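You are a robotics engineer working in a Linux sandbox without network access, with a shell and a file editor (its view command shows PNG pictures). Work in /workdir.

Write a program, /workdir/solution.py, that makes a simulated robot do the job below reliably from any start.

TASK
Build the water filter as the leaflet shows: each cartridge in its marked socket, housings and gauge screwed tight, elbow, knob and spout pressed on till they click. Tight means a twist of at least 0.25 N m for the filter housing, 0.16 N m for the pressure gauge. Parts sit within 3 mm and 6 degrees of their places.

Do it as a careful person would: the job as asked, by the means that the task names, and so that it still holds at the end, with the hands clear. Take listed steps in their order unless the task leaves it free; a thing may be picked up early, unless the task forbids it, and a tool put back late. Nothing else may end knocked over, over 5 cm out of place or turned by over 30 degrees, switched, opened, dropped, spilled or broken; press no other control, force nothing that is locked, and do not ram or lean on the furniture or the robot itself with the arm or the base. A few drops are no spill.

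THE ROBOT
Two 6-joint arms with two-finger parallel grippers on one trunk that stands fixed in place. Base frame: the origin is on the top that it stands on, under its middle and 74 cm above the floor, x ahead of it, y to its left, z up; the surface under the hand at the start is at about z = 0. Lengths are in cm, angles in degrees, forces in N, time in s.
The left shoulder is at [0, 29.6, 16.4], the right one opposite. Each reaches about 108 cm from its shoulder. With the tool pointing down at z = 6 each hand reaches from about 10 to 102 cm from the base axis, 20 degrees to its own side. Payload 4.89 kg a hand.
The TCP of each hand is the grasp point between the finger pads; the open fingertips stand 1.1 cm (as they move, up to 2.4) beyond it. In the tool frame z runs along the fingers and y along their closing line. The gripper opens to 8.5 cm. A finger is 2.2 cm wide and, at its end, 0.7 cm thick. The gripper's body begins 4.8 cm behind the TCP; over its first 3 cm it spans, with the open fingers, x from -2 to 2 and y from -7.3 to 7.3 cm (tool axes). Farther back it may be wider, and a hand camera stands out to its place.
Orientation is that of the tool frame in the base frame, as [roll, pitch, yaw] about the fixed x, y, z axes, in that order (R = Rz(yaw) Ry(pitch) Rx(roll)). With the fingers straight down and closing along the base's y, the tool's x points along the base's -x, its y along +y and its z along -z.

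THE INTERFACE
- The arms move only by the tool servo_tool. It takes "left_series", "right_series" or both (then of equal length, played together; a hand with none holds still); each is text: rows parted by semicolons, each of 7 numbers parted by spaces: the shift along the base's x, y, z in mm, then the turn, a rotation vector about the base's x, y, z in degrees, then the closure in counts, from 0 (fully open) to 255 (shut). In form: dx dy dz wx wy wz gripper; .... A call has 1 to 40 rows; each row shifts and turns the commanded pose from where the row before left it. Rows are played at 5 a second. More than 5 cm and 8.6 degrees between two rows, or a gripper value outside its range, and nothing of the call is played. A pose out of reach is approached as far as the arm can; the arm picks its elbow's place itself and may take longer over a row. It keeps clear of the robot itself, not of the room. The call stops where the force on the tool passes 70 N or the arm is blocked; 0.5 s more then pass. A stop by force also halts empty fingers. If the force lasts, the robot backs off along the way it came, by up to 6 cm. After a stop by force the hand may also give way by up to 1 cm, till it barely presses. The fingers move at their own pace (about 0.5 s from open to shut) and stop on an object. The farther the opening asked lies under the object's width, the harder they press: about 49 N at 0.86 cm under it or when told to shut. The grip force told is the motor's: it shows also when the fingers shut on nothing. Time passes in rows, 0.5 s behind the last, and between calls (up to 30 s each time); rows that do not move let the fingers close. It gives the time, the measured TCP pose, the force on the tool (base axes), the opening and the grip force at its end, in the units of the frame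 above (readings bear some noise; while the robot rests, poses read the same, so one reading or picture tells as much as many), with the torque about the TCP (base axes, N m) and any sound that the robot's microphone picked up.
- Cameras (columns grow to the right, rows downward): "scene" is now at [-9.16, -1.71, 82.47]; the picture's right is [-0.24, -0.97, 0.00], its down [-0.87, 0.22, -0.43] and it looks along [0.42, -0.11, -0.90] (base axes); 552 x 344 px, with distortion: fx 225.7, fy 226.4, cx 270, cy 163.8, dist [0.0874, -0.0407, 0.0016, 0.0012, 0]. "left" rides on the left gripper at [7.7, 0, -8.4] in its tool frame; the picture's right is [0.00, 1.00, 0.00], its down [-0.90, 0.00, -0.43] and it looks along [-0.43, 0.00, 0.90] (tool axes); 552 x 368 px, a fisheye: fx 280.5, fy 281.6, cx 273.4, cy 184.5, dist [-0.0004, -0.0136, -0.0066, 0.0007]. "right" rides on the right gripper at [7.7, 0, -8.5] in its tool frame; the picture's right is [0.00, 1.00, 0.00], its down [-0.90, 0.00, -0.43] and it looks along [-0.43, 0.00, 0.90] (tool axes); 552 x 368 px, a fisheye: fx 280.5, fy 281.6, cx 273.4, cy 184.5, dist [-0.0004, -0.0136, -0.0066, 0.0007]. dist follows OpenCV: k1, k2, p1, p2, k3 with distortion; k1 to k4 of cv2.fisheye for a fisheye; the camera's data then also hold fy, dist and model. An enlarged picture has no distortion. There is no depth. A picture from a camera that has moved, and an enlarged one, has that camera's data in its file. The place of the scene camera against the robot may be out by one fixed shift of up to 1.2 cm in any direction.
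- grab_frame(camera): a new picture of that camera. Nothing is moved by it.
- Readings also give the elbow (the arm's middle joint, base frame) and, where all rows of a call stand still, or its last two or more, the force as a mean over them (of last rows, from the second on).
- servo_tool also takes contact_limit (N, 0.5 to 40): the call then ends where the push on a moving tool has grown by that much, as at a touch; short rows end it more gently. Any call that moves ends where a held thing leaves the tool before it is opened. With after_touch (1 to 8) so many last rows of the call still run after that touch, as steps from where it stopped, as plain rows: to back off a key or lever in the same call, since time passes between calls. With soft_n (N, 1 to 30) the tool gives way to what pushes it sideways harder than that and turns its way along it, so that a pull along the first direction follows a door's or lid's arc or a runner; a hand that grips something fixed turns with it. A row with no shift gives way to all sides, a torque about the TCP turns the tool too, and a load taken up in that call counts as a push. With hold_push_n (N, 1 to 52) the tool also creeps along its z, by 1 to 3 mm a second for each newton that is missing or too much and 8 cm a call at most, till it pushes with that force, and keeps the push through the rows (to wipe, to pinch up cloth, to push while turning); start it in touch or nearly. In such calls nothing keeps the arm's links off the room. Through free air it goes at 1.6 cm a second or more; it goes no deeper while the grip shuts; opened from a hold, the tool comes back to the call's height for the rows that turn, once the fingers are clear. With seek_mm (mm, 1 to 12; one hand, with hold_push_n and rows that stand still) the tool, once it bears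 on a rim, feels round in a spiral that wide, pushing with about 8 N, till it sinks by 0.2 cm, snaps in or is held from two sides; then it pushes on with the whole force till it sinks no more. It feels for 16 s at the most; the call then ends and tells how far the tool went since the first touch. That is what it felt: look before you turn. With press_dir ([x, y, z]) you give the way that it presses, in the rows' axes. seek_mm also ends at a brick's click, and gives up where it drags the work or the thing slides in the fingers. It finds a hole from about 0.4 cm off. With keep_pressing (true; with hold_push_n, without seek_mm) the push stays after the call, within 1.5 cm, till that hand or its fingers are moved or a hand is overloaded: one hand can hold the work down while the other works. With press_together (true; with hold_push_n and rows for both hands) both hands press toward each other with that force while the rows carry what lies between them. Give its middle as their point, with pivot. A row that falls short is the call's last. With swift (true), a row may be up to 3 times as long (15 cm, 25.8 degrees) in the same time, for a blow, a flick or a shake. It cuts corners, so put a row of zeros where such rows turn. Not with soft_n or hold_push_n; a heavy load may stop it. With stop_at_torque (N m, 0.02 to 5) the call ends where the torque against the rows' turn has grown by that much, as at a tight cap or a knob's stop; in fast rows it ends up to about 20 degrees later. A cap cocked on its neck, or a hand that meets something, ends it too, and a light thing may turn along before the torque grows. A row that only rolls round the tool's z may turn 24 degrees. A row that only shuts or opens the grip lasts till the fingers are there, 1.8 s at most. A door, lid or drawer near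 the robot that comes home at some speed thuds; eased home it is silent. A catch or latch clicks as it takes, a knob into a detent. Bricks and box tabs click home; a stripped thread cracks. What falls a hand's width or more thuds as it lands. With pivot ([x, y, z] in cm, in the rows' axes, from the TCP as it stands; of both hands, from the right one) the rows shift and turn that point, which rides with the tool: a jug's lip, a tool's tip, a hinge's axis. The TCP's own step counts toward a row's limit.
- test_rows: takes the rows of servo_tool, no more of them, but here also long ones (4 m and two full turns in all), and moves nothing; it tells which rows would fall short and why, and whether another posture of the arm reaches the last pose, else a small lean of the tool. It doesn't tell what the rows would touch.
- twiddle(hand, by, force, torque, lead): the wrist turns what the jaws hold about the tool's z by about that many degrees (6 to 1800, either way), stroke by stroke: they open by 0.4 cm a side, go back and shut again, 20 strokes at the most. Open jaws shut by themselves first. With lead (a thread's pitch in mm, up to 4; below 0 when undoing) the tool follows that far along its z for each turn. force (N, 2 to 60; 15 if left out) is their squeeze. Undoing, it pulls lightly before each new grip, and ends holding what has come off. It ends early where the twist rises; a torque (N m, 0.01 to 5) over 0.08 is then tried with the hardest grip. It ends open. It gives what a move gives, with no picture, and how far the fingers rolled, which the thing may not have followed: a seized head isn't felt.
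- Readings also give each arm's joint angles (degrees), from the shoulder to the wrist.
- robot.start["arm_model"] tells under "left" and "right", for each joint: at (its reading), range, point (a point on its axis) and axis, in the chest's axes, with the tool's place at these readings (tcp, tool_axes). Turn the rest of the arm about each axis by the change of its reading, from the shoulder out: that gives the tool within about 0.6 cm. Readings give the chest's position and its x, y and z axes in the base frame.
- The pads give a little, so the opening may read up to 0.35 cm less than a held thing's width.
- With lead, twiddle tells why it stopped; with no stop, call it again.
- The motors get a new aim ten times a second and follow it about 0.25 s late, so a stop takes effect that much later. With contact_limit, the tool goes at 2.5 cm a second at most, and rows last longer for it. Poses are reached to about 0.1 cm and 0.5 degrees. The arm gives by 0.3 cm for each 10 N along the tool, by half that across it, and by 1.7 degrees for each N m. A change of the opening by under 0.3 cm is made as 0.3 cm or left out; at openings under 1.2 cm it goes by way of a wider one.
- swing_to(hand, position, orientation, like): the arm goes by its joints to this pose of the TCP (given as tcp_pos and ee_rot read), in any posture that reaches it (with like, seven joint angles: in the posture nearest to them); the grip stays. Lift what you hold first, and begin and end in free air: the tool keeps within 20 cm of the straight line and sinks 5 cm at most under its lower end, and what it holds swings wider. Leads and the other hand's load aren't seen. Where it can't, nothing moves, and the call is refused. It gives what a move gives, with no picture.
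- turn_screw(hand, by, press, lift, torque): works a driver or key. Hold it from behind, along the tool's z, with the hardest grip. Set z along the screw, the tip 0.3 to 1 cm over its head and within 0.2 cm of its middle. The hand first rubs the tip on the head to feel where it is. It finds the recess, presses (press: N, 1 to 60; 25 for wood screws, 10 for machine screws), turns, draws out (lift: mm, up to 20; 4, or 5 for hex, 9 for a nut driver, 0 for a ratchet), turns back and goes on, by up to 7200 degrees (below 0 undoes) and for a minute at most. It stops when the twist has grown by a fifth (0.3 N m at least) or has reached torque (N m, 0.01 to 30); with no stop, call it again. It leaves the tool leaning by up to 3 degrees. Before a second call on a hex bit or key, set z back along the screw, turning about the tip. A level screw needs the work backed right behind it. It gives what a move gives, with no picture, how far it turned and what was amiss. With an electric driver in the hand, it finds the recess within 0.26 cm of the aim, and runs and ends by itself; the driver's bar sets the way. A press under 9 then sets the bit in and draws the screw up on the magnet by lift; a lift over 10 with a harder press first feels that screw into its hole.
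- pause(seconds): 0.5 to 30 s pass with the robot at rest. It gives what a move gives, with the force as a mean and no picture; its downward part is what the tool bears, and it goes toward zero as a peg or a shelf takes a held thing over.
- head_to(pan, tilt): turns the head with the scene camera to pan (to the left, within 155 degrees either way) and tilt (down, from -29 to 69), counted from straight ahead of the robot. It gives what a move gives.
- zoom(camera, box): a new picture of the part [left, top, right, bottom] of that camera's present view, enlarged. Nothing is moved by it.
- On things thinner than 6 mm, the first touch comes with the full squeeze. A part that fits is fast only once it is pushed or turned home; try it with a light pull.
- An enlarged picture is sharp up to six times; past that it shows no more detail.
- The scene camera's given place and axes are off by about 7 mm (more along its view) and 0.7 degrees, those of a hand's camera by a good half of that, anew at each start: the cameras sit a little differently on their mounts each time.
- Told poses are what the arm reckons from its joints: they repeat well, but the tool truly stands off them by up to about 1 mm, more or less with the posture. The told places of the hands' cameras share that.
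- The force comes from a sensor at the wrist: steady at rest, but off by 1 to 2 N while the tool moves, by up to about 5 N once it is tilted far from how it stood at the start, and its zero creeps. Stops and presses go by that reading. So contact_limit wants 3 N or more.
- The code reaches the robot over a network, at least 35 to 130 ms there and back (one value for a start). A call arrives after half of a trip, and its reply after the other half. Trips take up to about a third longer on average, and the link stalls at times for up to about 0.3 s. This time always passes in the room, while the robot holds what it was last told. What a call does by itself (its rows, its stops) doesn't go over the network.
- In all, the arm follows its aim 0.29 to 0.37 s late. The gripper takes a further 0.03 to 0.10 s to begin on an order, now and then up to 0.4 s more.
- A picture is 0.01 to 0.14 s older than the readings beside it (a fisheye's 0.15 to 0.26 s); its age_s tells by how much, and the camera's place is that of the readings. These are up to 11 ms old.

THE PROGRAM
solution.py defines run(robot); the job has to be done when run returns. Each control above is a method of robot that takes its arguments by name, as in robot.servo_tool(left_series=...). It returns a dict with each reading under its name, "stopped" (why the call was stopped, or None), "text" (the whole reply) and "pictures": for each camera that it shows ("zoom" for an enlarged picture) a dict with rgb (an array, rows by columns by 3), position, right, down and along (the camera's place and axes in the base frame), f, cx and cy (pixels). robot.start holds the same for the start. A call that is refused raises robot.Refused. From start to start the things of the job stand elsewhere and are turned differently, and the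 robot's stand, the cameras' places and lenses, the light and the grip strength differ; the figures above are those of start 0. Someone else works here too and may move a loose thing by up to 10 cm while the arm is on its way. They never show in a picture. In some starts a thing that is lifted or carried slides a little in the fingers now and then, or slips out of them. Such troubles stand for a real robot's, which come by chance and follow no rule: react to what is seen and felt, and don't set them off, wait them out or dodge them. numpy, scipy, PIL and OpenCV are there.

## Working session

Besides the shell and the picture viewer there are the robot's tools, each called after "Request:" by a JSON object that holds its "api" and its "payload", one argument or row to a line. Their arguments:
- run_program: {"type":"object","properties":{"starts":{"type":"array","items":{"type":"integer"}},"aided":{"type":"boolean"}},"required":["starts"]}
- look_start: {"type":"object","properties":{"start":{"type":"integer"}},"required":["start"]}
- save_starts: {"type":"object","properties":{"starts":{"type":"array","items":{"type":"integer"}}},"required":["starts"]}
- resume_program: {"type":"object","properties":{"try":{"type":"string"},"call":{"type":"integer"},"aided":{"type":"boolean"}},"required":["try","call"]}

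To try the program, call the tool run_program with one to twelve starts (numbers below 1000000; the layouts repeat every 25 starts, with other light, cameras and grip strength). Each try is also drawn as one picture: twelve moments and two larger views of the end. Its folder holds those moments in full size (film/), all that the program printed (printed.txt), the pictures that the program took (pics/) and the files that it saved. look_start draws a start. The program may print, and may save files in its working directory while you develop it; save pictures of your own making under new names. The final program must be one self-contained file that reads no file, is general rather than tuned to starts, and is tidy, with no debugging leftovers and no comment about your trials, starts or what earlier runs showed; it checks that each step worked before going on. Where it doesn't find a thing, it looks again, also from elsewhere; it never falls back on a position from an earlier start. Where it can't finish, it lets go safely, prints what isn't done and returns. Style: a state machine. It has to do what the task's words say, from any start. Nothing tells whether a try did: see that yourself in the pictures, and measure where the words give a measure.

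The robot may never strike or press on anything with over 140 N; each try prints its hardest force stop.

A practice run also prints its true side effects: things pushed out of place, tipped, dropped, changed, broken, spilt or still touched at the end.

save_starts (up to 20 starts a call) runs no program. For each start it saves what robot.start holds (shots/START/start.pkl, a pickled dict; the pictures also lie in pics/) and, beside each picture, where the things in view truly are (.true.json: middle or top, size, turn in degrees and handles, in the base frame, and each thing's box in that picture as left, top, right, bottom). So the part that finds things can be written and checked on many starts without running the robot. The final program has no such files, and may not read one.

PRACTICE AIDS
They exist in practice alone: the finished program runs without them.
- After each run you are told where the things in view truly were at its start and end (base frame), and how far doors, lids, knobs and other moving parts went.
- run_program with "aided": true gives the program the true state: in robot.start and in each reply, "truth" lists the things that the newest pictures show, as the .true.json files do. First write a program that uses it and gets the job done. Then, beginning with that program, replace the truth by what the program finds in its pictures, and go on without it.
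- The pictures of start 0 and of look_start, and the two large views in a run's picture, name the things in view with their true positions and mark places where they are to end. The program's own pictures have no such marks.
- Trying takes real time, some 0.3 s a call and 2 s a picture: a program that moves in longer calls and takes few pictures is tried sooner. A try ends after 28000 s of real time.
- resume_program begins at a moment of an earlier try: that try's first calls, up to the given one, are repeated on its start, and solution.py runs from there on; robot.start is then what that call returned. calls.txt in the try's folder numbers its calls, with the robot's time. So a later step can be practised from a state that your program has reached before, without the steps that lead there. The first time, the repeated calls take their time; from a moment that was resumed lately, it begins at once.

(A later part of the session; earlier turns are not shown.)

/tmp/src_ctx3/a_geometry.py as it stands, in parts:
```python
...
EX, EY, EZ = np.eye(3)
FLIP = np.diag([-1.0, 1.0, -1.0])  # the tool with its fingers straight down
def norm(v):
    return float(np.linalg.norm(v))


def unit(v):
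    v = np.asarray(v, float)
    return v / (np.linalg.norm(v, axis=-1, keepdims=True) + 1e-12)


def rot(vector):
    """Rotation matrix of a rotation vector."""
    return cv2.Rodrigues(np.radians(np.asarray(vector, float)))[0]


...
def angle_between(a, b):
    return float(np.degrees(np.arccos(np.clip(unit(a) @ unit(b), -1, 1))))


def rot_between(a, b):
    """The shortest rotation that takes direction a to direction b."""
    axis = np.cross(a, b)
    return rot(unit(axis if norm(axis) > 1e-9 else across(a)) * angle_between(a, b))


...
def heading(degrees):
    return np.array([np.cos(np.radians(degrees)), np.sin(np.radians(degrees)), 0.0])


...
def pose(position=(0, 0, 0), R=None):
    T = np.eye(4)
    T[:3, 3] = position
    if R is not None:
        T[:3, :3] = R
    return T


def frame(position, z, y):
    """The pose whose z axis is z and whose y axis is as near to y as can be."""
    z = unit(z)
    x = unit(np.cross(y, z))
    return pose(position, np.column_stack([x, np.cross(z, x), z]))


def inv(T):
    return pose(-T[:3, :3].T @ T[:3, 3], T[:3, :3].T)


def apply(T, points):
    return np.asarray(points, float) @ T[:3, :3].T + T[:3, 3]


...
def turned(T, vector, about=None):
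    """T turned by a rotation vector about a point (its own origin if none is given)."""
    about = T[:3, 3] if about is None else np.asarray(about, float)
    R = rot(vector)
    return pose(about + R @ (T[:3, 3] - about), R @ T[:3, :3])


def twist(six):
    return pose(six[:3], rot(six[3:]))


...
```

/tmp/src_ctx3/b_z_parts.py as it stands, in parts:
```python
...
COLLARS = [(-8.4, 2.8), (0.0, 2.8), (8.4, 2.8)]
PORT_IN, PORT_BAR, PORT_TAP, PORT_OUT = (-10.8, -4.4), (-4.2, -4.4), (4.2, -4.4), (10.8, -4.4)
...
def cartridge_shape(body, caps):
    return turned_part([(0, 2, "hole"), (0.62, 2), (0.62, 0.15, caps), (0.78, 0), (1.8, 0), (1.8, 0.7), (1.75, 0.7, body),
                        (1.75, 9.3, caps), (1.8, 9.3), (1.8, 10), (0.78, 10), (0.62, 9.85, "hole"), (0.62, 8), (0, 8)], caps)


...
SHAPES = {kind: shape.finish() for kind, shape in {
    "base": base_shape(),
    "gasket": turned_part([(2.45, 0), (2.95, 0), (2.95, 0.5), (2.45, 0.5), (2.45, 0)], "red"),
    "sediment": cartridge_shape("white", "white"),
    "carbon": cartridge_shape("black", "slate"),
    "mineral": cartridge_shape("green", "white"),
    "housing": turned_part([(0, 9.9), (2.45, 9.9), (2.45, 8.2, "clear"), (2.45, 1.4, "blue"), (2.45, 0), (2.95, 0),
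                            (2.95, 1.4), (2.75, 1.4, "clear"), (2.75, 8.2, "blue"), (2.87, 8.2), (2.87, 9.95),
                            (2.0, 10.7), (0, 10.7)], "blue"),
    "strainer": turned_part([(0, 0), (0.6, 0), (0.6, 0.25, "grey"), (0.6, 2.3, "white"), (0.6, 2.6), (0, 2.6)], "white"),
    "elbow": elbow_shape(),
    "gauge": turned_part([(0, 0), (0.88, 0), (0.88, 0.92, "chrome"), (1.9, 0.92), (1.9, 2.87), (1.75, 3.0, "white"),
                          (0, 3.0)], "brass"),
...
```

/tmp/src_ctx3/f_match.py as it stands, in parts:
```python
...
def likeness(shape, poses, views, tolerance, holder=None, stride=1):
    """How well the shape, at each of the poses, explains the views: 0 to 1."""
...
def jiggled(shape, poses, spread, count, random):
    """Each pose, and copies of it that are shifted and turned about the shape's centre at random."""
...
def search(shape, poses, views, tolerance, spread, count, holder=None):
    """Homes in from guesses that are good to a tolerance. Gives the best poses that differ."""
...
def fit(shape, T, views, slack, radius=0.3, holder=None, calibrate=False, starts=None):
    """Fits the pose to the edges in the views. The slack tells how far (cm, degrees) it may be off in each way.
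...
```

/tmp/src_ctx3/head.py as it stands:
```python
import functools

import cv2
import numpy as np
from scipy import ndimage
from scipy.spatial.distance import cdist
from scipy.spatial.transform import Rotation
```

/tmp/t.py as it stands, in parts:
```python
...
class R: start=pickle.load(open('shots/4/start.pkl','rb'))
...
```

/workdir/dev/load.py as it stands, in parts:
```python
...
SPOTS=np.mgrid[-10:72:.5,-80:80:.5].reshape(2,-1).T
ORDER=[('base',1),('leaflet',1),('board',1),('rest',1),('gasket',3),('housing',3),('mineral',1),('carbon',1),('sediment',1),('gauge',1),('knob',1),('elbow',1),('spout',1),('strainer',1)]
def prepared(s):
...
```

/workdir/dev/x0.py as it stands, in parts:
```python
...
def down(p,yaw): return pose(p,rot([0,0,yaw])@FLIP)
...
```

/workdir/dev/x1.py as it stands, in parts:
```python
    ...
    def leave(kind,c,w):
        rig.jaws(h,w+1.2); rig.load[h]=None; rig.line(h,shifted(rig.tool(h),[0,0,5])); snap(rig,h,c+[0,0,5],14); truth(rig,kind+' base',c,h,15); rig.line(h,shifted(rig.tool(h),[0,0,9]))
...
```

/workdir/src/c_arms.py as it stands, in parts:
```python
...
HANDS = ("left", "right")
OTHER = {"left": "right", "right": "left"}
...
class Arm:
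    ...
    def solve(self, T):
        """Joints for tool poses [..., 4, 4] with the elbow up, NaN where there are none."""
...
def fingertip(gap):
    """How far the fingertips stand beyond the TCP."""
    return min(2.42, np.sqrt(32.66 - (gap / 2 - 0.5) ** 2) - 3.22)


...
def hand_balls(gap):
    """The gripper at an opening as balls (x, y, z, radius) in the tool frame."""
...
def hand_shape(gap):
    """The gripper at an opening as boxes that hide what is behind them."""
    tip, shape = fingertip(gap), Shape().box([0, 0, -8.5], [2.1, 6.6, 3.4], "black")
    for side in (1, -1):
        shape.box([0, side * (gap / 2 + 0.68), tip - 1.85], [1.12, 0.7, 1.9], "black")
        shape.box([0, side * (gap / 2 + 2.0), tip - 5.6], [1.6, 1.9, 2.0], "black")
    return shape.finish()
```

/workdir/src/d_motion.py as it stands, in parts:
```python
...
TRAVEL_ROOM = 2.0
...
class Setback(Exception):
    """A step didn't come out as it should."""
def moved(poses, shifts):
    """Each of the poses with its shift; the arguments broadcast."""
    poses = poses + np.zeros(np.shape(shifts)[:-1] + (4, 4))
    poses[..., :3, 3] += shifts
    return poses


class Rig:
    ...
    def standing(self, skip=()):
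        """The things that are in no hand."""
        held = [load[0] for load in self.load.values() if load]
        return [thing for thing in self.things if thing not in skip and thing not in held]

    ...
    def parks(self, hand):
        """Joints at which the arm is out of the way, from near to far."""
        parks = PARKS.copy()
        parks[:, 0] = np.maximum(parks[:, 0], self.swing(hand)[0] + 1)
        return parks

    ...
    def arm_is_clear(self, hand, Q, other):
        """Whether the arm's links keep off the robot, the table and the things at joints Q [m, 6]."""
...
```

View /tmp/m.png

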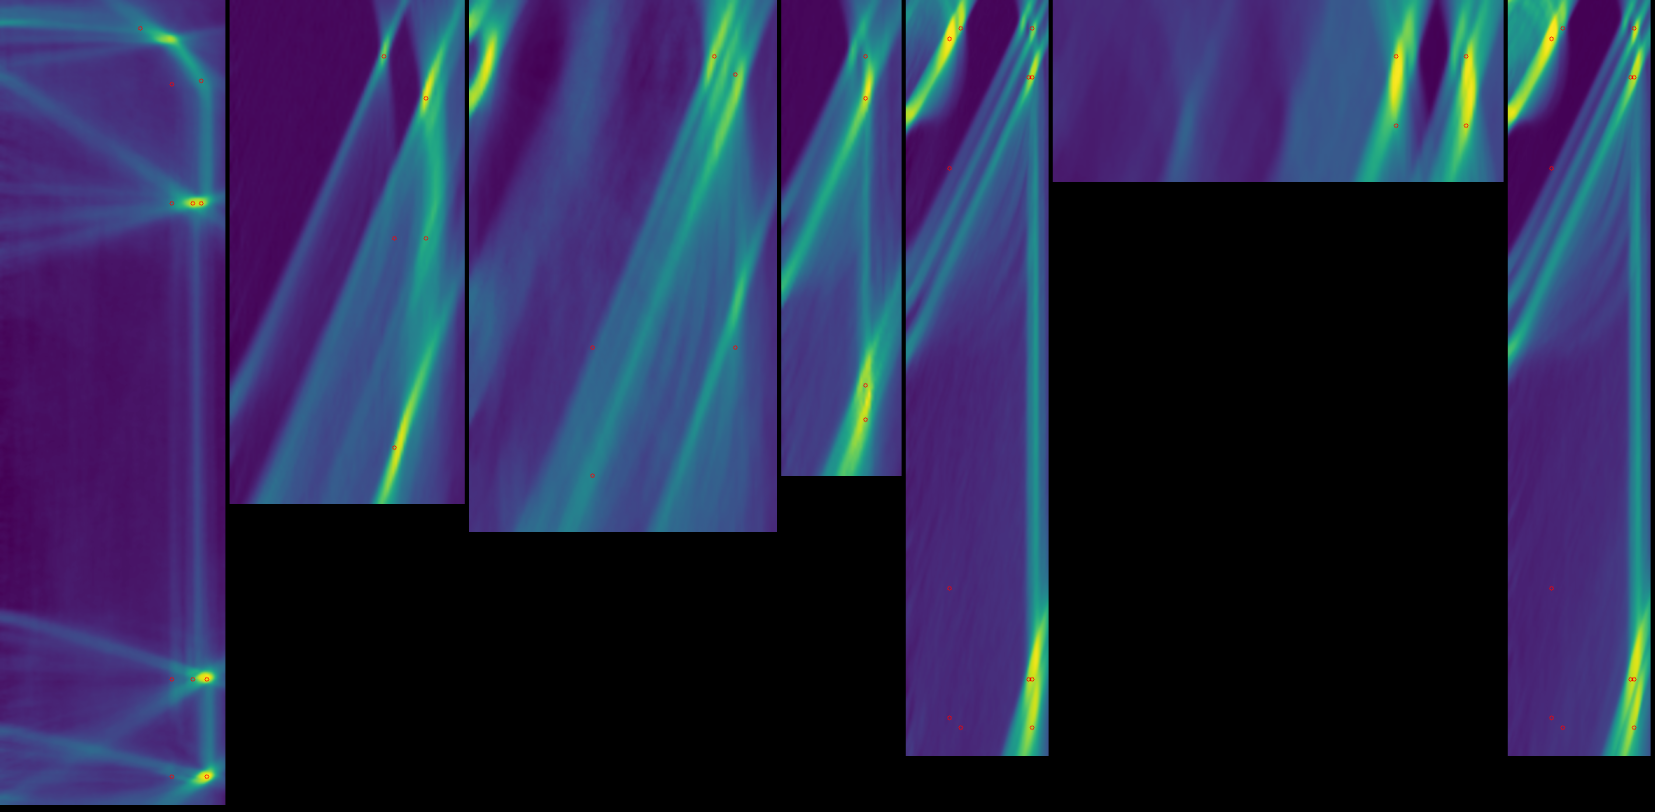

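```bash
cd /workdir && python3 - <<'E'
p='/workdir/src/b_z_parts.py'; s=open(p).read()
s=s.replace("(2.87, 8.2), (2.87, 9.95),\n                            (2.0, 10.7), (0, 10.7)]","(2.87, 8.2), (2.87, 10.05),\n                            (2.42, 10.55), (0, 10.7)]")
s=s.replace('(0.6, 2.3, "white"), (0.6, 2.6), (0, 2.6)]','(0.6, 2.3, "white"), (0.6, 2.5), (0.5, 2.6), (0, 2.6)]')
s=s.replace('(1.9, 0.92), (1.9, 2.87), (1.75, 3.0, "white")','(1.65, 0.92), (1.9, 1.2), (1.9, 2.8), (1.72, 3.0, "white")')
s=s.replace('(1.8, 9.3), (1.8, 10), (0.78, 10)','(1.8, 9.3), (1.8, 9.87), (1.67, 10), (0.78, 10)')
open(p,'w').write(s)

p='/workdir/src/f_match.py'; s=open(p).read()
s+='''

def sharp_likeness(shape, T, views, holder=None):
    return likeness(shape, T[None], views, 0.06 + 0.01 * shape.reach, holder)[0]


def track(shape, T, views, spread, holder=None, slack=None):
    """The likeness and the pose of a thing that is expected at T, give or take a spread (cm, degrees)."""
    spread = np.asarray(spread, float)
    guesses = jiggled(shape, T[None], spread, 400, np.random.default_rng(0))[0]
    starts = [T, *search(shape, guesses, views, max(0.6 * spread[:3].max(), 0.25), 0.6 * spread, 2, holder)]
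    fits = [fit(shape, T, views, spread + 0.01 if slack is None else slack, 0.15, holder, starts=[start] * len(views))
            for start in starts]
    scores = [sharp_likeness(shape, fitted, views, holder) for fitted in fits]
    best = fits[int(np.argmax(scores))]
    if shape.round:
        best = pose(best[:3, 3], rot_between(T[:3, 2], best[:3, 2]) @ T[:3, :3])
    return max(scores), best
'''
open(p,'w').write(s)
E
cat > src/g_grips.py <<'E'


# ----------------------------------------------------------------------------
# The steps of the leaflet, the ways to hold each part, and the choice among them
# ----------------------------------------------------------------------------
class Step:
    """A part, its place on the base, the heights of its foot there and how it is made fast.

    From the rim on it may meet the base; below entered it is in its seat; at home it is all the way down."""

    def __init__(self, kind, spot, rim, entered, home, fastening, yaw=0.0, tight=None):
        self.kind, self.spot, self.rim, self.entered, self.home = kind, spot, rim, entered, home
        self.fastening, self.yaw, self.tight = fastening, yaw, tight

    def seat(self, base, height):
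        return base.T @ twist([*self.spot, height, 0, 0, self.yaw])


STEPS = [
    *[Step("gasket", collar, 4.5, 4.7, 3.0, "strip down") for collar in COLLARS],
    *[Step(kind, collar, 4.5, 4.15, 3.0, "press") for kind, collar in zip(("sediment", "carbon", "mineral"), COLLARS)],
    *[Step("housing", collar, 4.5, 4.42, 3.47, "screw", tight=0.25) for collar in COLLARS],
    Step("strainer", PORT_IN, 4.5, 4.2, 3.0, "press"),
    Step("elbow", PORT_IN, 5.6, 5.5, 4.5, "click", yaw=180.0),
    Step("gauge", PORT_BAR, 4.65, 4.45, 3.6, "screw", tight=0.16),
    Step("knob", PORT_TAP, 5.0, 4.95, 3.8, "click"),
    Step("spout", PORT_OUT, 5.3, 5.2, 3.9, "click"),
]

# For each way of coming at a part: its width there, the height of the hold on it, and how far the fingertips pass that.
HOLDS = {
    "gasket": {"top": (0.67, 0.25, 0.2)},
    **{kind: {"top": (3.6, 9.0, 1.5), "side": (3.5, 4.5, 1.2)} for kind in ("sediment", "carbon", "mineral")},
    "housing": {"top": (5.74, 9.2, 0.9), "side": (5.5, 4.5, 1.3), "foot": (5.9, 0.7, 1.3)},
    "strainer": {"top": (1.2, 2.2, 0.5), "side": (1.2, 0.0, 0.4)},
    "elbow": {"top": (2.0, 2.1, 0.6), "side": (2.0, -0.1, 0.7), "foot": (2.0, 0.5, 0.5)},
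    "gauge": {"top": (3.8, 2.0, 0.7), "side": (3.8, 1.3, 1.2), "foot": (3.8, 1.6, 0.6)},
    "knob": {"top": (2.8, 2.0, 0.8), "side": (2.8, 1.4, 0.9), "foot": (2.8, 1.7, 0.5)},
    "spout": {"top": (0.86, 4.6, 0.85), "side": (1.8, 1.2, 0.6)},
}
WAYS = {"top": [(-EZ, EY)], "side": [(EY, EX), (-EY, EX)], "foot": [(EZ, EX)]}  # fingers' direction and closing line
GASKET_WALL = 2.6
HANDOVER_COST, ASIDE_COST = 40.0, 400.0


class Grip:
    """A way to hold a part: T is the tool's pose in the part's frame."""

    def __init__(self, T, width, way, lean):
        self.T, self.width, self.way, self.cost = T, width, way, lean * lean / 25
        self.opening = 1.6 if width < 0.7 else width + 1.6
        self.squeeze = 0.35 if width < 0.7 else max(width - 1.0, 0.0)

    def points(self, gap):
        """The hand's balls in the part's frame, here and on its straight way in."""
        balls = hand_balls(round(gap, 1))
        spots = [apply(self.T, balls[:, :3] - back * EZ) for back in (0, 1, 2, 4)]
        return np.vstack(spots), np.tile(balls[:, 3], len(spots))


@functools.lru_cache(maxsize=None)
def grips(kind):
    """The ways to hold a kind of part in which the hand doesn't run into it, the plainest first."""
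    found = []
    for way, (width, height, depth) in HOLDS[kind].items():
        point = [0, GASKET_WALL * (kind == "gasket"), height]
        for (fingers, closing), sign, lean in itertools.product(WAYS[way], (1, -1), (0, 12, -12, 22, -22, 32, -32, 45, -45)):
            z = rot(lean * closing) @ fingers
            grip = Grip(frame(point + z * (depth - fingertip(width)), z, sign * closing), width, way, lean)
            spots, radii = grip.points(grip.opening)
            if not lean if kind == "gasket" else (SHAPES[kind].distance(spots) > radii - 0.1).all():
                found.append(grip)
    return sorted(found, key=lambda grip: grip.cost)


def hands_fit(given, taken):
    """Whether one hand can take a part by one grip while the other holds it by another, and the other can then leave."""
    for still, moving in ((given, taken), (taken, given)):
        spots, radii = moving.points(moving.opening)
        if (hand_shape(round(still.width, 1)).distance(apply(inv(still.T), spots)) < radii + 0.1).any():
            return False
    return angle_between(given.T[:3, 2], taken.T[:3, 2]) > 60


def spins(shape):
    """The turns about its axis that leave a part the same."""
    return np.array([twist([0, 0, 0, 0, 0, yaw]) for yaw in range(0, 360, 15 if shape.round else 360)])


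class Planner:
    def __init__(self, rig):
        self.rig = rig

    def costs(self, hand, poses, away, gap, skip=()):
        """How awkward each pose of the hand is, with the straight way out of it; inf where it can't be."""
        rig, arm = self.rig, self.rig.arms[hand]
        Q = arm.solve(poses)
        cost = np.maximum(np.abs(Q[:, 5]) - 120, 0) / 3 + np.abs(Q[:, 4] - 90) / 10 + np.abs(Q[:, 2] - 100) / 6
        cost, away = np.nan_to_num(cost, nan=np.inf), np.broadcast_to(away, (len(poses), 3))
        for distance, least, ample in ((0.5, 0.25, 1.2), (0, 0, 0), (4, 0.3, 1.5), (10, 0.5, 2.5)):
            live = np.flatnonzero(np.isfinite(cost))
            there = arm.solve(moved(poses[live], distance * away[live]))
            room = rig.room(hand, there, gap, None, skip, other=rig.parks(OTHER[hand])[-1])
            cost[live] += np.where(room > least, 30 * np.maximum(ample - room.clip(0), 0), np.inf)
        return cost

    def mount(self, hand, thing, T, gap, step, base):
        """The cost of mounting a part that the hand holds at T in the part's frame, and the best spin for it."""
        turns = spins(thing.shape)
        height = step.rim if step.fastening == "strip down" else step.home + 0.3
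        cost = self.costs(hand, step.seat(base, height) @ turns @ T, EZ, gap, [thing])
        if step.fastening == "screw":
            cost = cost + np.minimum(np.roll(cost, 3), 200) / 2
        return cost.min(), turns[cost.argmin()]

    def pick(self, thing, step=None, base=None):
        """The hand, the grip and the part's pose to take it by, and whether that leads on to the step's seat."""
        @functools.lru_cache(maxsize=None)
        def mounting(hand, grip):
            return self.mount(hand, thing, grip.T, grip.opening, step, base)[0] if grip.way == "top" else np.inf

        def onward(hand, grip):
            cost = min(mounting(hand, grip), ASIDE_COST)
            for taken in grips(thing.kind):
                if HANDOVER_COST + taken.cost < cost and taken.way == "top" and hands_fit(grip, taken):
                    cost = min(cost, HANDOVER_COST + taken.cost + mounting(OTHER[hand], taken))
            return cost

        best, choice = np.inf, None
        level = thing.shape.round and thing.T[2, 2] ** 2 < 0.5
        parts = (frame(thing.T[:3, 3], thing.T[:3, 2], EZ) if level else thing.T) @ spins(thing.shape)
        for grip, hand in itertools.product(grips(thing.kind), HANDS):
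            poses = parts @ grip.T
            slant = np.degrees(np.arccos(np.clip(-poses[:, 2, 2], -1, 1)))
            cost = grip.cost + slant / 2 + 150 * np.abs(poses[:, 2, 1])
            live = np.flatnonzero((slant < 50) & (cost < best))
            if len(live):
                cost = cost[live] + self.costs(hand, poses[live], -poses[live, :3, 2], grip.opening, [thing])
                if cost.min() < best:
                    rest = onward(hand, grip) if step else ASIDE_COST
                    if cost.min() + rest < best:
                        best, choice = cost.min() + rest, (hand, grip, parts[live[cost.argmin()]], rest < ASIDE_COST)
        return choice

    def open_spots(self, near, skip):
        """Spots in the middle of the table, how far the next thing is from each, and how far they are from a point."""
        spots = np.mgrid[16:53:4, -40:41:4, 1:2].reshape(3, -1).T.astype(float)
        free = np.min([thing.distance(spots) for thing in self.rig.standing(skip)], 0)
        return spots - EZ, free, np.linalg.norm((spots - near)[:, :2], axis=1)

    def meeting(self, giver, given, step, base):
        """The other hand's grip and the part's pose for a handover: low over open table, both hands leaning down."""
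        rig, taker = self.rig, OTHER[giver]
        thing, in_hand = rig.load[giver]
        options = [(taken.cost + self.mount(taker, thing, taken.T, taken.opening, step, base)[0], k, taken)
                   for k, taken in enumerate(grips(thing.kind)) if taken.way == "top" and hands_fit(given, taken)]
        spots, free, far = self.open_spots(np.array([32.0, 0, 0]), [thing])
        spot_costs = far / 3 + 2 * np.maximum(12 - free, 0) + 2 * np.maximum(14 - base.distance(spots), 0)
        for cost, _, taken in sorted(options):
            if cost == np.inf:
                break
            u, v = given.T[:3, 2], taken.T[:3, 2]
            local = frame(thing.shape.centre, unit(u + v) if norm(u + v) > 0.3 else given.T[:3, 1], u - v)
            toward = 90 if giver == "right" else -90
            ways = list(itertools.product((18, 23, 30), range(-60, 61, 20), (0, -20, 20)))
            turns = np.array([frame(z * EZ, -EZ, heading(toward + yaw)) @ twist([0, 0, 0, tip, 0, 0]) for z, yaw, tip in ways])
            parts = moved(turns @ inv(local), spots[:, None]).reshape(-1, 4, 4)
            mine, theirs = rig.arms[giver].solve(parts @ inv(in_hand)), rig.arms[taker].solve(parts @ taken.T)
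            costs = (spot_costs[:, None] + np.abs(ways) @ [1.5, 0.1, 0.3]).ravel()
            for Q in (mine, theirs):
                costs += np.maximum(np.abs(Q[:, 5]) - 150, 0) + np.maximum(np.abs(Q[:, 4] - 90) - 50, 0)
            order = np.argsort(costs)[:np.isfinite(costs).sum()]
            for batch in np.array_split(order, len(order) // 100 + 1)[:40]:
                for back in (0, 7):
                    there = rig.arms[taker].solve(parts[batch] @ taken.T @ pose(-back * EZ))
                    good = rig.arm_is_clear(taker, there, mine[batch]) if len(batch) else []
                    batch = batch[good]
                for hand, Q, other in ((giver, mine, rig.parks(taker)[-1]), (taker, theirs, rig.parks(giver)[-1])):
                    load = rig.load[hand]
                    batch = batch[rig.room(hand, Q[batch], load=load, floor=rig.floor, other=other) > TRAVEL_ROOM + 0.5]
                if len(batch):
                    return taken, parts[batch[0]]
        raise Setback(f"the hands can't meet to pass on the {thing.kind}")

    def resting_place(self, hand, R, gap):
        """A pose on open table, out of the shoulders' way, for the held part when it is turned like R."""
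        rig = self.rig
        thing, in_hand = rig.load[hand]
        spots, free, far = self.open_spots(np.array([34.0, 0, 0]), [thing])
        roots = np.min([np.linalg.norm((spots - arm.root * arm.mirror)[:, :2], axis=1) for arm in rig.arms.values()], 0)
        costs = far / 2 + 6 * np.maximum(thing.shape.reach + 5 - free, 0) + 1000 * ((roots < 26) | (free < thing.shape.reach))
        T = pose((0, 0, 0), R)
        T[:3, 3] = -np.append(apply(T, thing.shape.centre)[:2], apply(T, thing.shape.skin)[:, 2].min())
        best = np.argsort(costs)[:30]
        parts = moved(np.array([turned(T, yaw * EZ, (0, 0, 0)) for yaw in range(0, 360, 45)]), spots[best, None])
        parts = parts.reshape(-1, 4, 4)
        costs = np.repeat(costs[best], 8) + self.costs(hand, moved(parts, 0.2 * EZ) @ inv(in_hand), EZ, gap, [thing])
        if costs.min() >= 1000:
            raise Setback(f"there is no place to put down the {thing.kind}")
        return parts[costs.argmin()]

    def upright(self, point, gap, hands, skip):
        """A hand and its costs for standing straight over a point at each of 24 yaws."""
        poses = np.array([pose(point, rot(yaw * EZ) @ FLIP) for yaw in range(0, 360, 15)])
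        for hand in hands:
            costs = self.costs(hand, poses, EZ, gap, skip)
            if costs.min() < np.inf:
                return hand, poses, costs
        raise Setback("neither hand can stand over the part")
E
sed -i 's/^import functools$/import functools\nimport itertools/' src/head.py
cat > /tmp/g1.py <<'E'
exec(open('/workdir/dev/load.py').read())
for k in HOLDS:
    G=grips(k); print(k,[(g.way[0],int(round((g.cost*25)**.5))) for g in G][:60])
for k in('housing','elbow','spout','strainer','gauge','knob','carbon'):
    G=grips(k)
    for a in [g for g in G if g.way!='top' and g.cost==0]:
        print(k,a.way,a.T[:3,2].round(1),a.T[:3,0].round(1),[(int(round(np.degrees(np.arcsin(-b.T[0,2])))),int(np.sign(b.T[0,0]))) for b in G if b.way=='top' and hands_fit(a,b)])
E
python3 /tmp/g1.py
```

```text
gasket [('t', 0), ('t', 0)]
sediment [('t', 0), ('t', 0), ('s', 0), ('s', 0), ('s', 0), ('s', 0), ('t', 12), ('t', 12), ('t', 12), ('t', 12), ('s', 12), ('s', 12), ('s', 12), ('s', 12), ('s', 12), ('s', 12), ('s', 12), ('s', 12), ('t', 22), ('t', 22), ('t', 22), ('t', 22), ('s', 22), ('s', 22), ('s', 22), ('s', 22), ('s', 22), ('s', 22), ('s', 22), ('s', 22), ('t', 32), ('t', 32), ('t', 32), ('t', 32), ('s', 32), ('s', 32), ('s', 32), ('s', 32), ('s', 32), ('s', 32), ('s', 32), ('s', 32), ('t', 45), ('t', 45), ('t', 45), ('t', 45), ('s', 45), ('s', 45), ('s', 45), ('s', 45), ('s', 45), ('s', 45), ('s', 45), ('s', 45)]
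carbon [('t', 0), ('t', 0), ('s', 0), ('s', 0), ('s', 0), ('s', 0), ('t', 12), ('t', 12), ('t', 12), ('t', 12), ('s', 12), ('s', 12), ('s', 12), ('s', 12), ('s', 12), ('s', 12), ('s', 12), ('s', 12), ('t', 22), ('t', 22), ('t', 22), ('t', 22), ('s', 22), ('s', 22), ('s', 22), ('s', 22), ('s', 22), ('s', 22), ('s', 22), ('s', 22), ('t', 32), ('t', 32), ('t', 32), ('t', 32), ('s', 32), ('s', 32), ('s', 32), ('s', 32), ('s', 32), ('s', 32), ('s', 32), ('s', 32), ('t', 45), ('t', 45), ('t', 45), ('t', 45), ('s', 45), ('s', 45), ('s', 45), ('s', 45), ('s', 45), ('s', 45), ('s', 45), ('s', 45)]
mineral [('t', 0), ('t', 0), ('s', 0), ('s', 0), ('s', 0), ('s', 0), ('t', 12), ('t', 12), ('t', 12), ('t', 12), ('s', 12), ('s', 12), ('s', 12), ('s', 12), ('s', 12), ('s', 12), ('s', 12), ('s', 12), ('t', 22), ('t', 22), ('t', 22), ('t', 22), ('s', 22), ('s', 22), ('s', 22), ('s', 22), ('s', 22), ('s', 22), ('s', 22), ('s', 22), ('t', 32), ('t', 32), ('t', 32), ('t', 32), ('s', 32), ('s', 32), ('s', 32), ('s', 32), ('s', 32), ('s', 32), ('s', 32), ('s', 32), ('t', 45), ('t', 45), ('t', 45), ('t', 45), ('s', 45), ('s', 45), ('s', 45), ('s', 45), ('s', 45), ('s', 45), ('s', 45), ('s', 45)]
housing [('t', 0), ('t', 0), ('s', 0), ('s', 0), ('s', 0), ('s', 0), ('f', 0), ('f', 0), ('t', 12), ('t', 12), ('t', 12), ('t', 12), ('s', 12), ('s', 12), ('s', 12), ('s', 12), ('s', 12), ('s', 12), ('s', 12), ('s', 12), ('f', 12), ('f', 12), ('f', 12), ('f', 12), ('t', 22), ('t', 22), ('t', 22), ('t', 22), ('s', 22), ('s', 22), ('s', 22), ('s', 22), ('s', 22), ('s', 22), ('s', 22), ('s', 22), ('f', 22), ('f', 22), ('f', 22), ('f', 22), ('t', 32), ('t', 32), ('t', 32), ('t', 32), ('s', 32), ('s', 32), ('s', 32), ('s', 32), ('s', 32), ('s', 32), ('s', 32), ('s', 32), ('f', 32), ('f', 32), ('f', 32), ('f',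 32), ('t', 45), ('t', 45), ('t', 45), ('t', 45)]
strainer [('t', 0), ('t', 0), ('s', 0), ('s', 0), ('s', 0), ('s', 0), ('t', 12), ('t', 12), ('t', 12), ('t', 12), ('s', 12), ('s', 12), ('s', 12), ('s', 12), ('s', 12), ('s', 12), ('s', 12), ('s', 12), ('t', 22), ('t', 22), ('t', 22), ('t', 22), ('s', 22), ('s', 22), ('s', 22), ('s', 22), ('s', 22), ('s', 22), ('s', 22), ('s', 22), ('t', 32), ('t', 32), ('t', 32), ('t', 32), ('s', 32), ('s', 32), ('s', 32), ('s', 32), ('s', 32), ('s', 32), ('s', 32), ('s', 32), ('t', 45), ('t', 45), ('t', 45), ('t', 45), ('s', 45), ('s', 45), ('s', 45), ('s', 45), ('s', 45), ('s', 45), ('s', 45), ('s', 45)]
elbow [('t', 0), ('t', 0), ('s', 0), ('s', 0), ('s', 0), ('s', 0), ('f', 0), ('f', 0), ('t', 12), ('t', 12), ('t', 12), ('t', 12), ('s', 12), ('s', 12), ('s', 12), ('s', 12), ('s', 12), ('s', 12), ('s', 12), ('s', 12), ('f', 12), ('f', 12), ('f', 12), ('f', 12), ('t', 22), ('t', 22), ('t', 22), ('t', 22), ('s', 22), ('s', 22), ('s', 22), ('s', 22), ('s', 22), ('s', 22), ('s', 22), ('s', 22), ('f', 22), ('f', 22), ('f', 22), ('f', 22), ('t', 32), ('t', 32), ('t', 32), ('t', 32), ('s', 32), ('s', 32), ('s', 32), ('s', 32), ('s', 32), ('s', 32), ('s', 32), ('s', 32), ('f', 32), ('f', 32), ('f', 32), ('f', 32), ('t', 45), ('t', 45), ('t', 45), ('t', 45)]
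gauge [('t', 0), ('t', 0), ('s', 0), ('s', 0), ('s', 0), ('s', 0), ('f', 0), ('f', 0), ('t', 12), ('t', 12), ('t', 12), ('t', 12), ('s', 12), ('s', 12), ('s', 12), ('s', 12), ('s', 12), ('s', 12), ('s', 12), ('s', 12), ('f', 12), ('f', 12), ('f', 12), ('f', 12), ('t', 22), ('t', 22), ('t', 22), ('t', 22), ('s', 22), ('s', 22), ('s', 22), ('s', 22), ('s', 22), ('s', 22), ('s', 22), ('s', 22), ('f', 22), ('f', 22), ('f', 22), ('f', 22), ('t', 32), ('t', 32), ('t', 32), ('t', 32), ('s', 32), ('s', 32), ('s', 32), ('s', 32), ('s', 32), ('s', 32), ('s', 32), ('s', 32), ('f', 32), ('f', 32), ('f', 32), ('f', 32), ('t', 45), ('t', 45), ('t', 45), ('t', 45)]
knob [('t', 0), ('t', 0), ('s', 0), ('s', 0), ('s', 0), ('s', 0), ('f', 0), ('f', 0), ('t', 12), ('t', 12), ('t', 12), ('t', 12), ('s', 12), ('s', 12), ('s', 12), ('s', 12), ('s', 12), ('s', 12), ('s', 12), ('s', 12), ('f', 12), ('f', 12), ('f', 12), ('f', 12), ('t', 22), ('t', 22), ('t', 22), ('t', 22), ('s', 22), ('s', 22), ('s', 22), ('s', 22), ('s', 22), ('s', 22), ('s', 22), ('s', 22), ('f', 22), ('f', 22), ('f', 22), ('f', 22), ('t', 32), ('t', 32), ('t', 32), ('t', 32), ('s', 32), ('s', 32), ('s', 32), ('s', 32), ('s', 32), ('s', 32), ('s', 32), ('s', 32), ('f', 32), ('f', 32), ('f', 32), ('f', 32), ('t', 45), ('t', 45), ('t', 45), ('t', 45)]
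spout [('t', 0), ('t', 0), ('s', 0), ('s', 0), ('s', 0), ('s', 0), ('t', 12), ('t', 12), ('t', 12), ('t', 12), ('s', 12), ('s', 12), ('s', 12), ('s', 12), ('s', 12), ('s', 12), ('s', 12), ('s', 12), ('t', 22), ('t', 22), ('t', 22), ('t', 22), ('s', 22), ('s', 22), ('s', 22), ('s', 22), ('s', 22), ('s', 22), ('s', 22), ('s', 22), ('t', 32), ('t', 32), ('t', 32), ('t', 32), ('s', 32), ('s', 32), ('s', 32), ('s', 32), ('s', 32), ('s', 32), ('s', 32), ('s', 32), ('t', 45), ('t', 45), ('t', 45), ('t', 45), ('s', 45), ('s', 45), ('s', 45), ('s', 45), ('s', 45), ('s', 45), ('s', 45), ('s', 45)]
housing side [0. 1. 0.] [0. 0. 1.] [(0, -1), (0, 1), (12, -1), (-12, -1), (12, 1), (-12, 1), (22, -1), (-22, -1), (22, 1), (-22, 1), (32, -1), (-32, -1), (32, 1), (-32, 1), (45, -1), (-45, -1), (45, 1), (-45, 1)]
housing side [0. 1. 0.] [ 0.  0. -1.] [(0, -1), (0, 1), (12, -1), (-12, -1), (12, 1), (-12, 1), (22, -1), (-22, -1), (22, 1), (-22, 1), (32, -1), (-32, -1), (32, 1), (-32, 1), (45, -1), (-45, -1), (45, 1), (-45, 1)]
housing side [ 0. -1.  0.] [ 0.  0. -1.] [(0, -1), (0, 1), (12, -1), (-12, -1), (12, 1), (-12, 1), (22, -1), (-22, -1), (22, 1), (-22, 1), (32, -1), (-32, -1), (32, 1), (-32, 1), (45, -1), (-45, -1), (45, 1), (-45, 1)]
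housing side [ 0. -1.  0.] [-0.  0.  1.] [(0, -1), (0, 1), (12, -1), (-12, -1), (12, 1), (-12, 1), (22, -1), (-22, -1), (22, 1), (-22, 1), (32, -1), (-32, -1), (32, 1), (-32, 1), (45, -1), (-45, -1), (45, 1), (-45, 1)]
housing foot [0. 0. 1.] [ 0. -1.  0.] [(0, -1), (0, 1), (12, -1), (-12, -1), (12, 1), (-12, 1), (22, -1), (-22, -1), (22, 1), (-22, 1), (32, -1), (-32, -1), (32, 1), (-32, 1), (45, -1), (-45, -1), (45, 1), (-45, 1)]
housing foot [0. 0. 1.] [0. 1. 0.] [(0, -1), (0, 1), (12, -1), (-12, -1), (12, 1), (-12, 1), (22, -1), (-22, -1), (22, 1), (-22, 1), (32, -1), (-32, -1), (32, 1), (-32, 1), (45, -1), (-45, -1), (45, 1), (-45, 1)]
elbow side [0. 1. 0.] [0. 0. 1.] [(0, -1), (0, 1), (12, -1), (-12, -1), (12, 1), (-12, 1), (22, -1), (-22, -1), (22, 1), (-22, 1), (32, -1), (-32, -1), (32, 1), (-32, 1), (45, -1), (-45, -1), (45, 1), (-45, 1)]
elbow side [0. 1. 0.] [ 0.  0. -1.] [(0, -1), (0, 1), (12, -1), (-12, -1), (12, 1), (-12, 1), (22, -1), (-22, -1), (22, 1), (-22, 1), (32, -1), (-32, -1), (32, 1), (-32, 1), (45, -1), (-45, -1), (45, 1), (-45, 1)]
elbow side [ 0. -1.  0.] [ 0.  0. -1.] [(0, -1), (0, 1), (12, -1), (-12, -1), (12, 1), (-12, 1), (22, -1), (-22, -1), (22, 1), (-22, 1), (32, -1), (-32, -1), (32, 1), (-32, 1), (45, -1), (-45, -1), (45, 1), (-45, 1)]
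elbow side [ 0. -1.  0.] [-0.  0.  1.] [(0, -1), (0, 1), (12, -1), (-12, -1), (12, 1), (-12, 1), (22, -1), (-22, -1), (22, 1), (-22, 1), (32, -1), (-32, -1), (32, 1), (-32, 1), (45, -1), (-45, -1), (45, 1), (-45, 1)]
elbow foot [0. 0. 1.] [ 0. -1.  0.] [(0, -1), (0, 1), (12, -1), (-12, -1), (12, 1), (-12, 1), (22, -1), (-22, -1), (22, 1), (-22, 1), (32, -1), (-32, -1), (32, 1), (-32, 1), (45, -1), (-45, -1), (45, 1), (-45, 1)]
elbow foot [0. 0. 1.] [0. 1. 0.] [(0, -1), (0, 1), (12, -1), (-12, -1), (12, 1), (-12, 1), (22, -1), (-22, -1), (22, 1), (-22, 1), (32, -1), (-32, -1), (32, 1), (-32, 1), (45, -1), (-45, -1), (45, 1), (-45, 1)]
spout side [0. 1. 0.] [0. 0. 1.] [(0, -1), (0, 1), (12, -1), (-12, -1), (12, 1), (-12, 1), (22, -1), (-22, -1), (22, 1), (-22, 1), (32, -1), (-32, -1), (32, 1), (-32, 1), (45, -1), (-45, -1), (45, 1), (-45, 1)]
spout side [0. 1. 0.] [ 0.  0. -1.] [(0, -1), (0, 1), (12, -1), (-12, -1), (12, 1), (-12, 1), (22, -1), (-22, -1), (22, 1), (-22, 1), (32, -1), (-32, -1), (32, 1), (-32, 1), (45, -1), (-45, -1), (45, 1), (-45, 1)]
spout side [ 0. -1.  0.] [ 0.  0. -1.] [(0, -1), (0, 1), (12, -1), (-12, -1), (12, 1), (-12, 1), (22, -1), (-22, -1), (22, 1), (-22, 1), (32, -1), (-32, -1), (32, 1), (-32, 1), (45, -1), (-45, -1), (45, 1), (-45, 1)]
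spout side [ 0. -1.  0.] [-0.  0.  1.] [(0, -1), (0, 1), (12, -1), (-12, -1), (12, 1), (-12, 1), (22, -1), (-22, -1), (22, 1), (-22, 1), (32, -1), (-32, -1), (32, 1), (-32, 1), (45, -1), (-45, -1), (45, 1), (-45, 1)]
strainer side [0. 1. 0.] [0. 0. 1.] [(0, -1), (0, 1), (12, -1), (-12, -1), (12, 1), (-12, 1), (22, -1), (-22, -1), (22, 1), (-22, 1), (45, -1), (-45, -1), (45, 1), (-45, 1)]
strainer side [0. 1. 0.] [ 0.  0. -1.] [(0, -1), (0, 1), (12, -1), (-12, -1), (12, 1), (-12, 1), (22, -1), (-22, -1), (22, 1), (-22, 1), (45, -1), (-45, -1), (45, 1), (-45, 1)]
strainer side [ 0. -1.  0.] [ 0.  0. -1.] [(0, -1), (0, 1), (12, -1), (-12, -1), (12, 1), (-12, 1), (22, -1), (-22, -1), (22, 1), (-22, 1), (45, -1), (-45, -1), (45, 1), (-45, 1)]
strainer side [ 0. -1.  0.] [-0.  0.  1.] [(0, -1), (0, 1), (12, -1), (-12, -1), (12, 1), (-12, 1), (22, -1), (-22, -1), (22, 1), (-22, 1), (45, -1), (-45, -1), (45, 1), (-45, 1)]
gauge side [0. 1. 0.] [0. 0. 1.] [(0, -1), (0, 1), (12, -1), (-12, -1), (12, 1), (-12, 1), (22, -1), (-22, -1), (22, 1), (-22, 1), (32, -1), (-32, -1), (32, 1), (-32, 1)]
gauge side [0. 1. 0.] [ 0.  0. -1.] [(0, -1), (0, 1), (12, -1), (-12, -1), (12, 1), (-12, 1), (22, -1), (-22, -1), (22, 1), (-22, 1), (32, -1), (-32, -1), (32, 1), (-32, 1)]
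gauge side [ 0. -1.  0.] [ 0.  0. -1.] [(0, -1), (0, 1), (12, -1), (-12, -1), (12, 1), (-12, 1), (22, -1), (-22, -1), (22, 1), (-22, 1), (32, -1), (-32, -1), (32, 1), (-32, 1)]
gauge side [ 0. -1.  0.] [-0.  0.  1.] [(0, -1), (0, 1), (12, -1), (-12, -1), (12, 1), (-12, 1), (22, -1), (-22, -1), (22, 1), (-22, 1), (32, -1), (-32, -1), (32, 1), (-32, 1)]
gauge foot [0. 0. 1.] [ 0. -1.  0.] [(0, -1), (0, 1), (12, -1), (-12, -1), (12, 1), (-12, 1), (22, -1), (-22, -1), (22, 1), (-22, 1), (32, -1), (-32, -1), (32, 1), (-32, 1), (45, -1), (-45, -1), (45, 1), (-45, 1)]
gauge foot [0. 0. 1.] [0. 1. 0.] [(0, -1), (0, 1), (12, -1), (-12, -1), (12, 1), (-12, 1), (22, -1), (-22, -1), (22, 1), (-22, 1), (32, -1), (-32, -1), (32, 1), (-32, 1), (45, -1), (-45, -1), (45, 1), (-45, 1)]
knob side [0. 1. 0.] [0. 0. 1.] [(0, -1), (0, 1), (12, -1), (-12, -1), (12, 1), (-12, 1)]
knob side [0. 1. 0.] [ 0.  0. -1.] [(0, -1), (0, 1), (12, -1), (-12, -1), (12, 1), (-12, 1)]
knob side [ 0. -1.  0.] [ 0.  0. -1.] [(0, -1), (0, 1), (12, -1), (-12, -1), (12, 1), (-12, 1)]
knob side [ 0. -1.  0.] [-0.  0.  1.] [(0, -1), (0, 1), (12, -1), (-12, -1), (12, 1), (-12, 1)]
knob foot [0. 0. 1.] [ 0. -1.  0.] [(0, -1), (0, 1), (12, -1), (-12, -1), (12, 1), (-12, 1), (22, -1), (-22, -1), (22, 1), (-22, 1), (32, -1), (-32, -1), (32, 1), (-32, 1), (45, -1), (-45, -1), (45, 1), (-45, 1)]
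knob foot [0. 0. 1.] [0. 1. 0.] [(0, -1), (0, 1), (12, -1), (-12, -1), (12, 1), (-12, 1), (22, -1), (-22, -1), (22, 1), (-22, 1), (32, -1), (-32, -1), (32, 1), (-32, 1), (45, -1), (-45, -1), (45, 1), (-45, 1)]
carbon side [0. 1. 0.] [0. 0. 1.] [(0, -1), (0, 1), (12, -1), (-12, -1), (12, 1), (-12, 1), (22, -1), (-22, -1), (22, 1), (-22, 1), (32, -1), (-32, -1), (32, 1), (-32, 1), (45, -1), (-45, -1), (45, 1), (-45, 1)]
carbon side [0. 1. 0.] [ 0.  0. -1.] [(0, -1), (0, 1), (12, -1), (-12, -1), (12, 1), (-12, 1), (22, -1), (-22, -1), (22, 1), (-22, 1), (32, -1), (-32, -1), (32, 1), (-32, 1), (45, -1), (-45, -1), (45, 1), (-45, 1)]
carbon side [ 0. -1.  0.] [ 0.  0. -1.] [(0, -1), (0, 1), (12, -1), (-12, -1), (12, 1), (-12, 1), (22, -1), (-22, -1), (22, 1), (-22, 1), (32, -1), (-32, -1), (32, 1), (-32, 1), (45, -1), (-45, -1), (45, 1), (-45, 1)]
carbon side [ 0. -1.  0.] [-0.  0.  1.] [(0, -1), (0, 1), (12, -1), (-12, -1), (12, 1), (-12, 1), (22, -1), (-22, -1), (22, 1), (-22, 1), (32, -1), (-32, -1), (32, 1), (-32, 1), (45, -1), (-45, -1), (45, 1), (-45, 1)]
```

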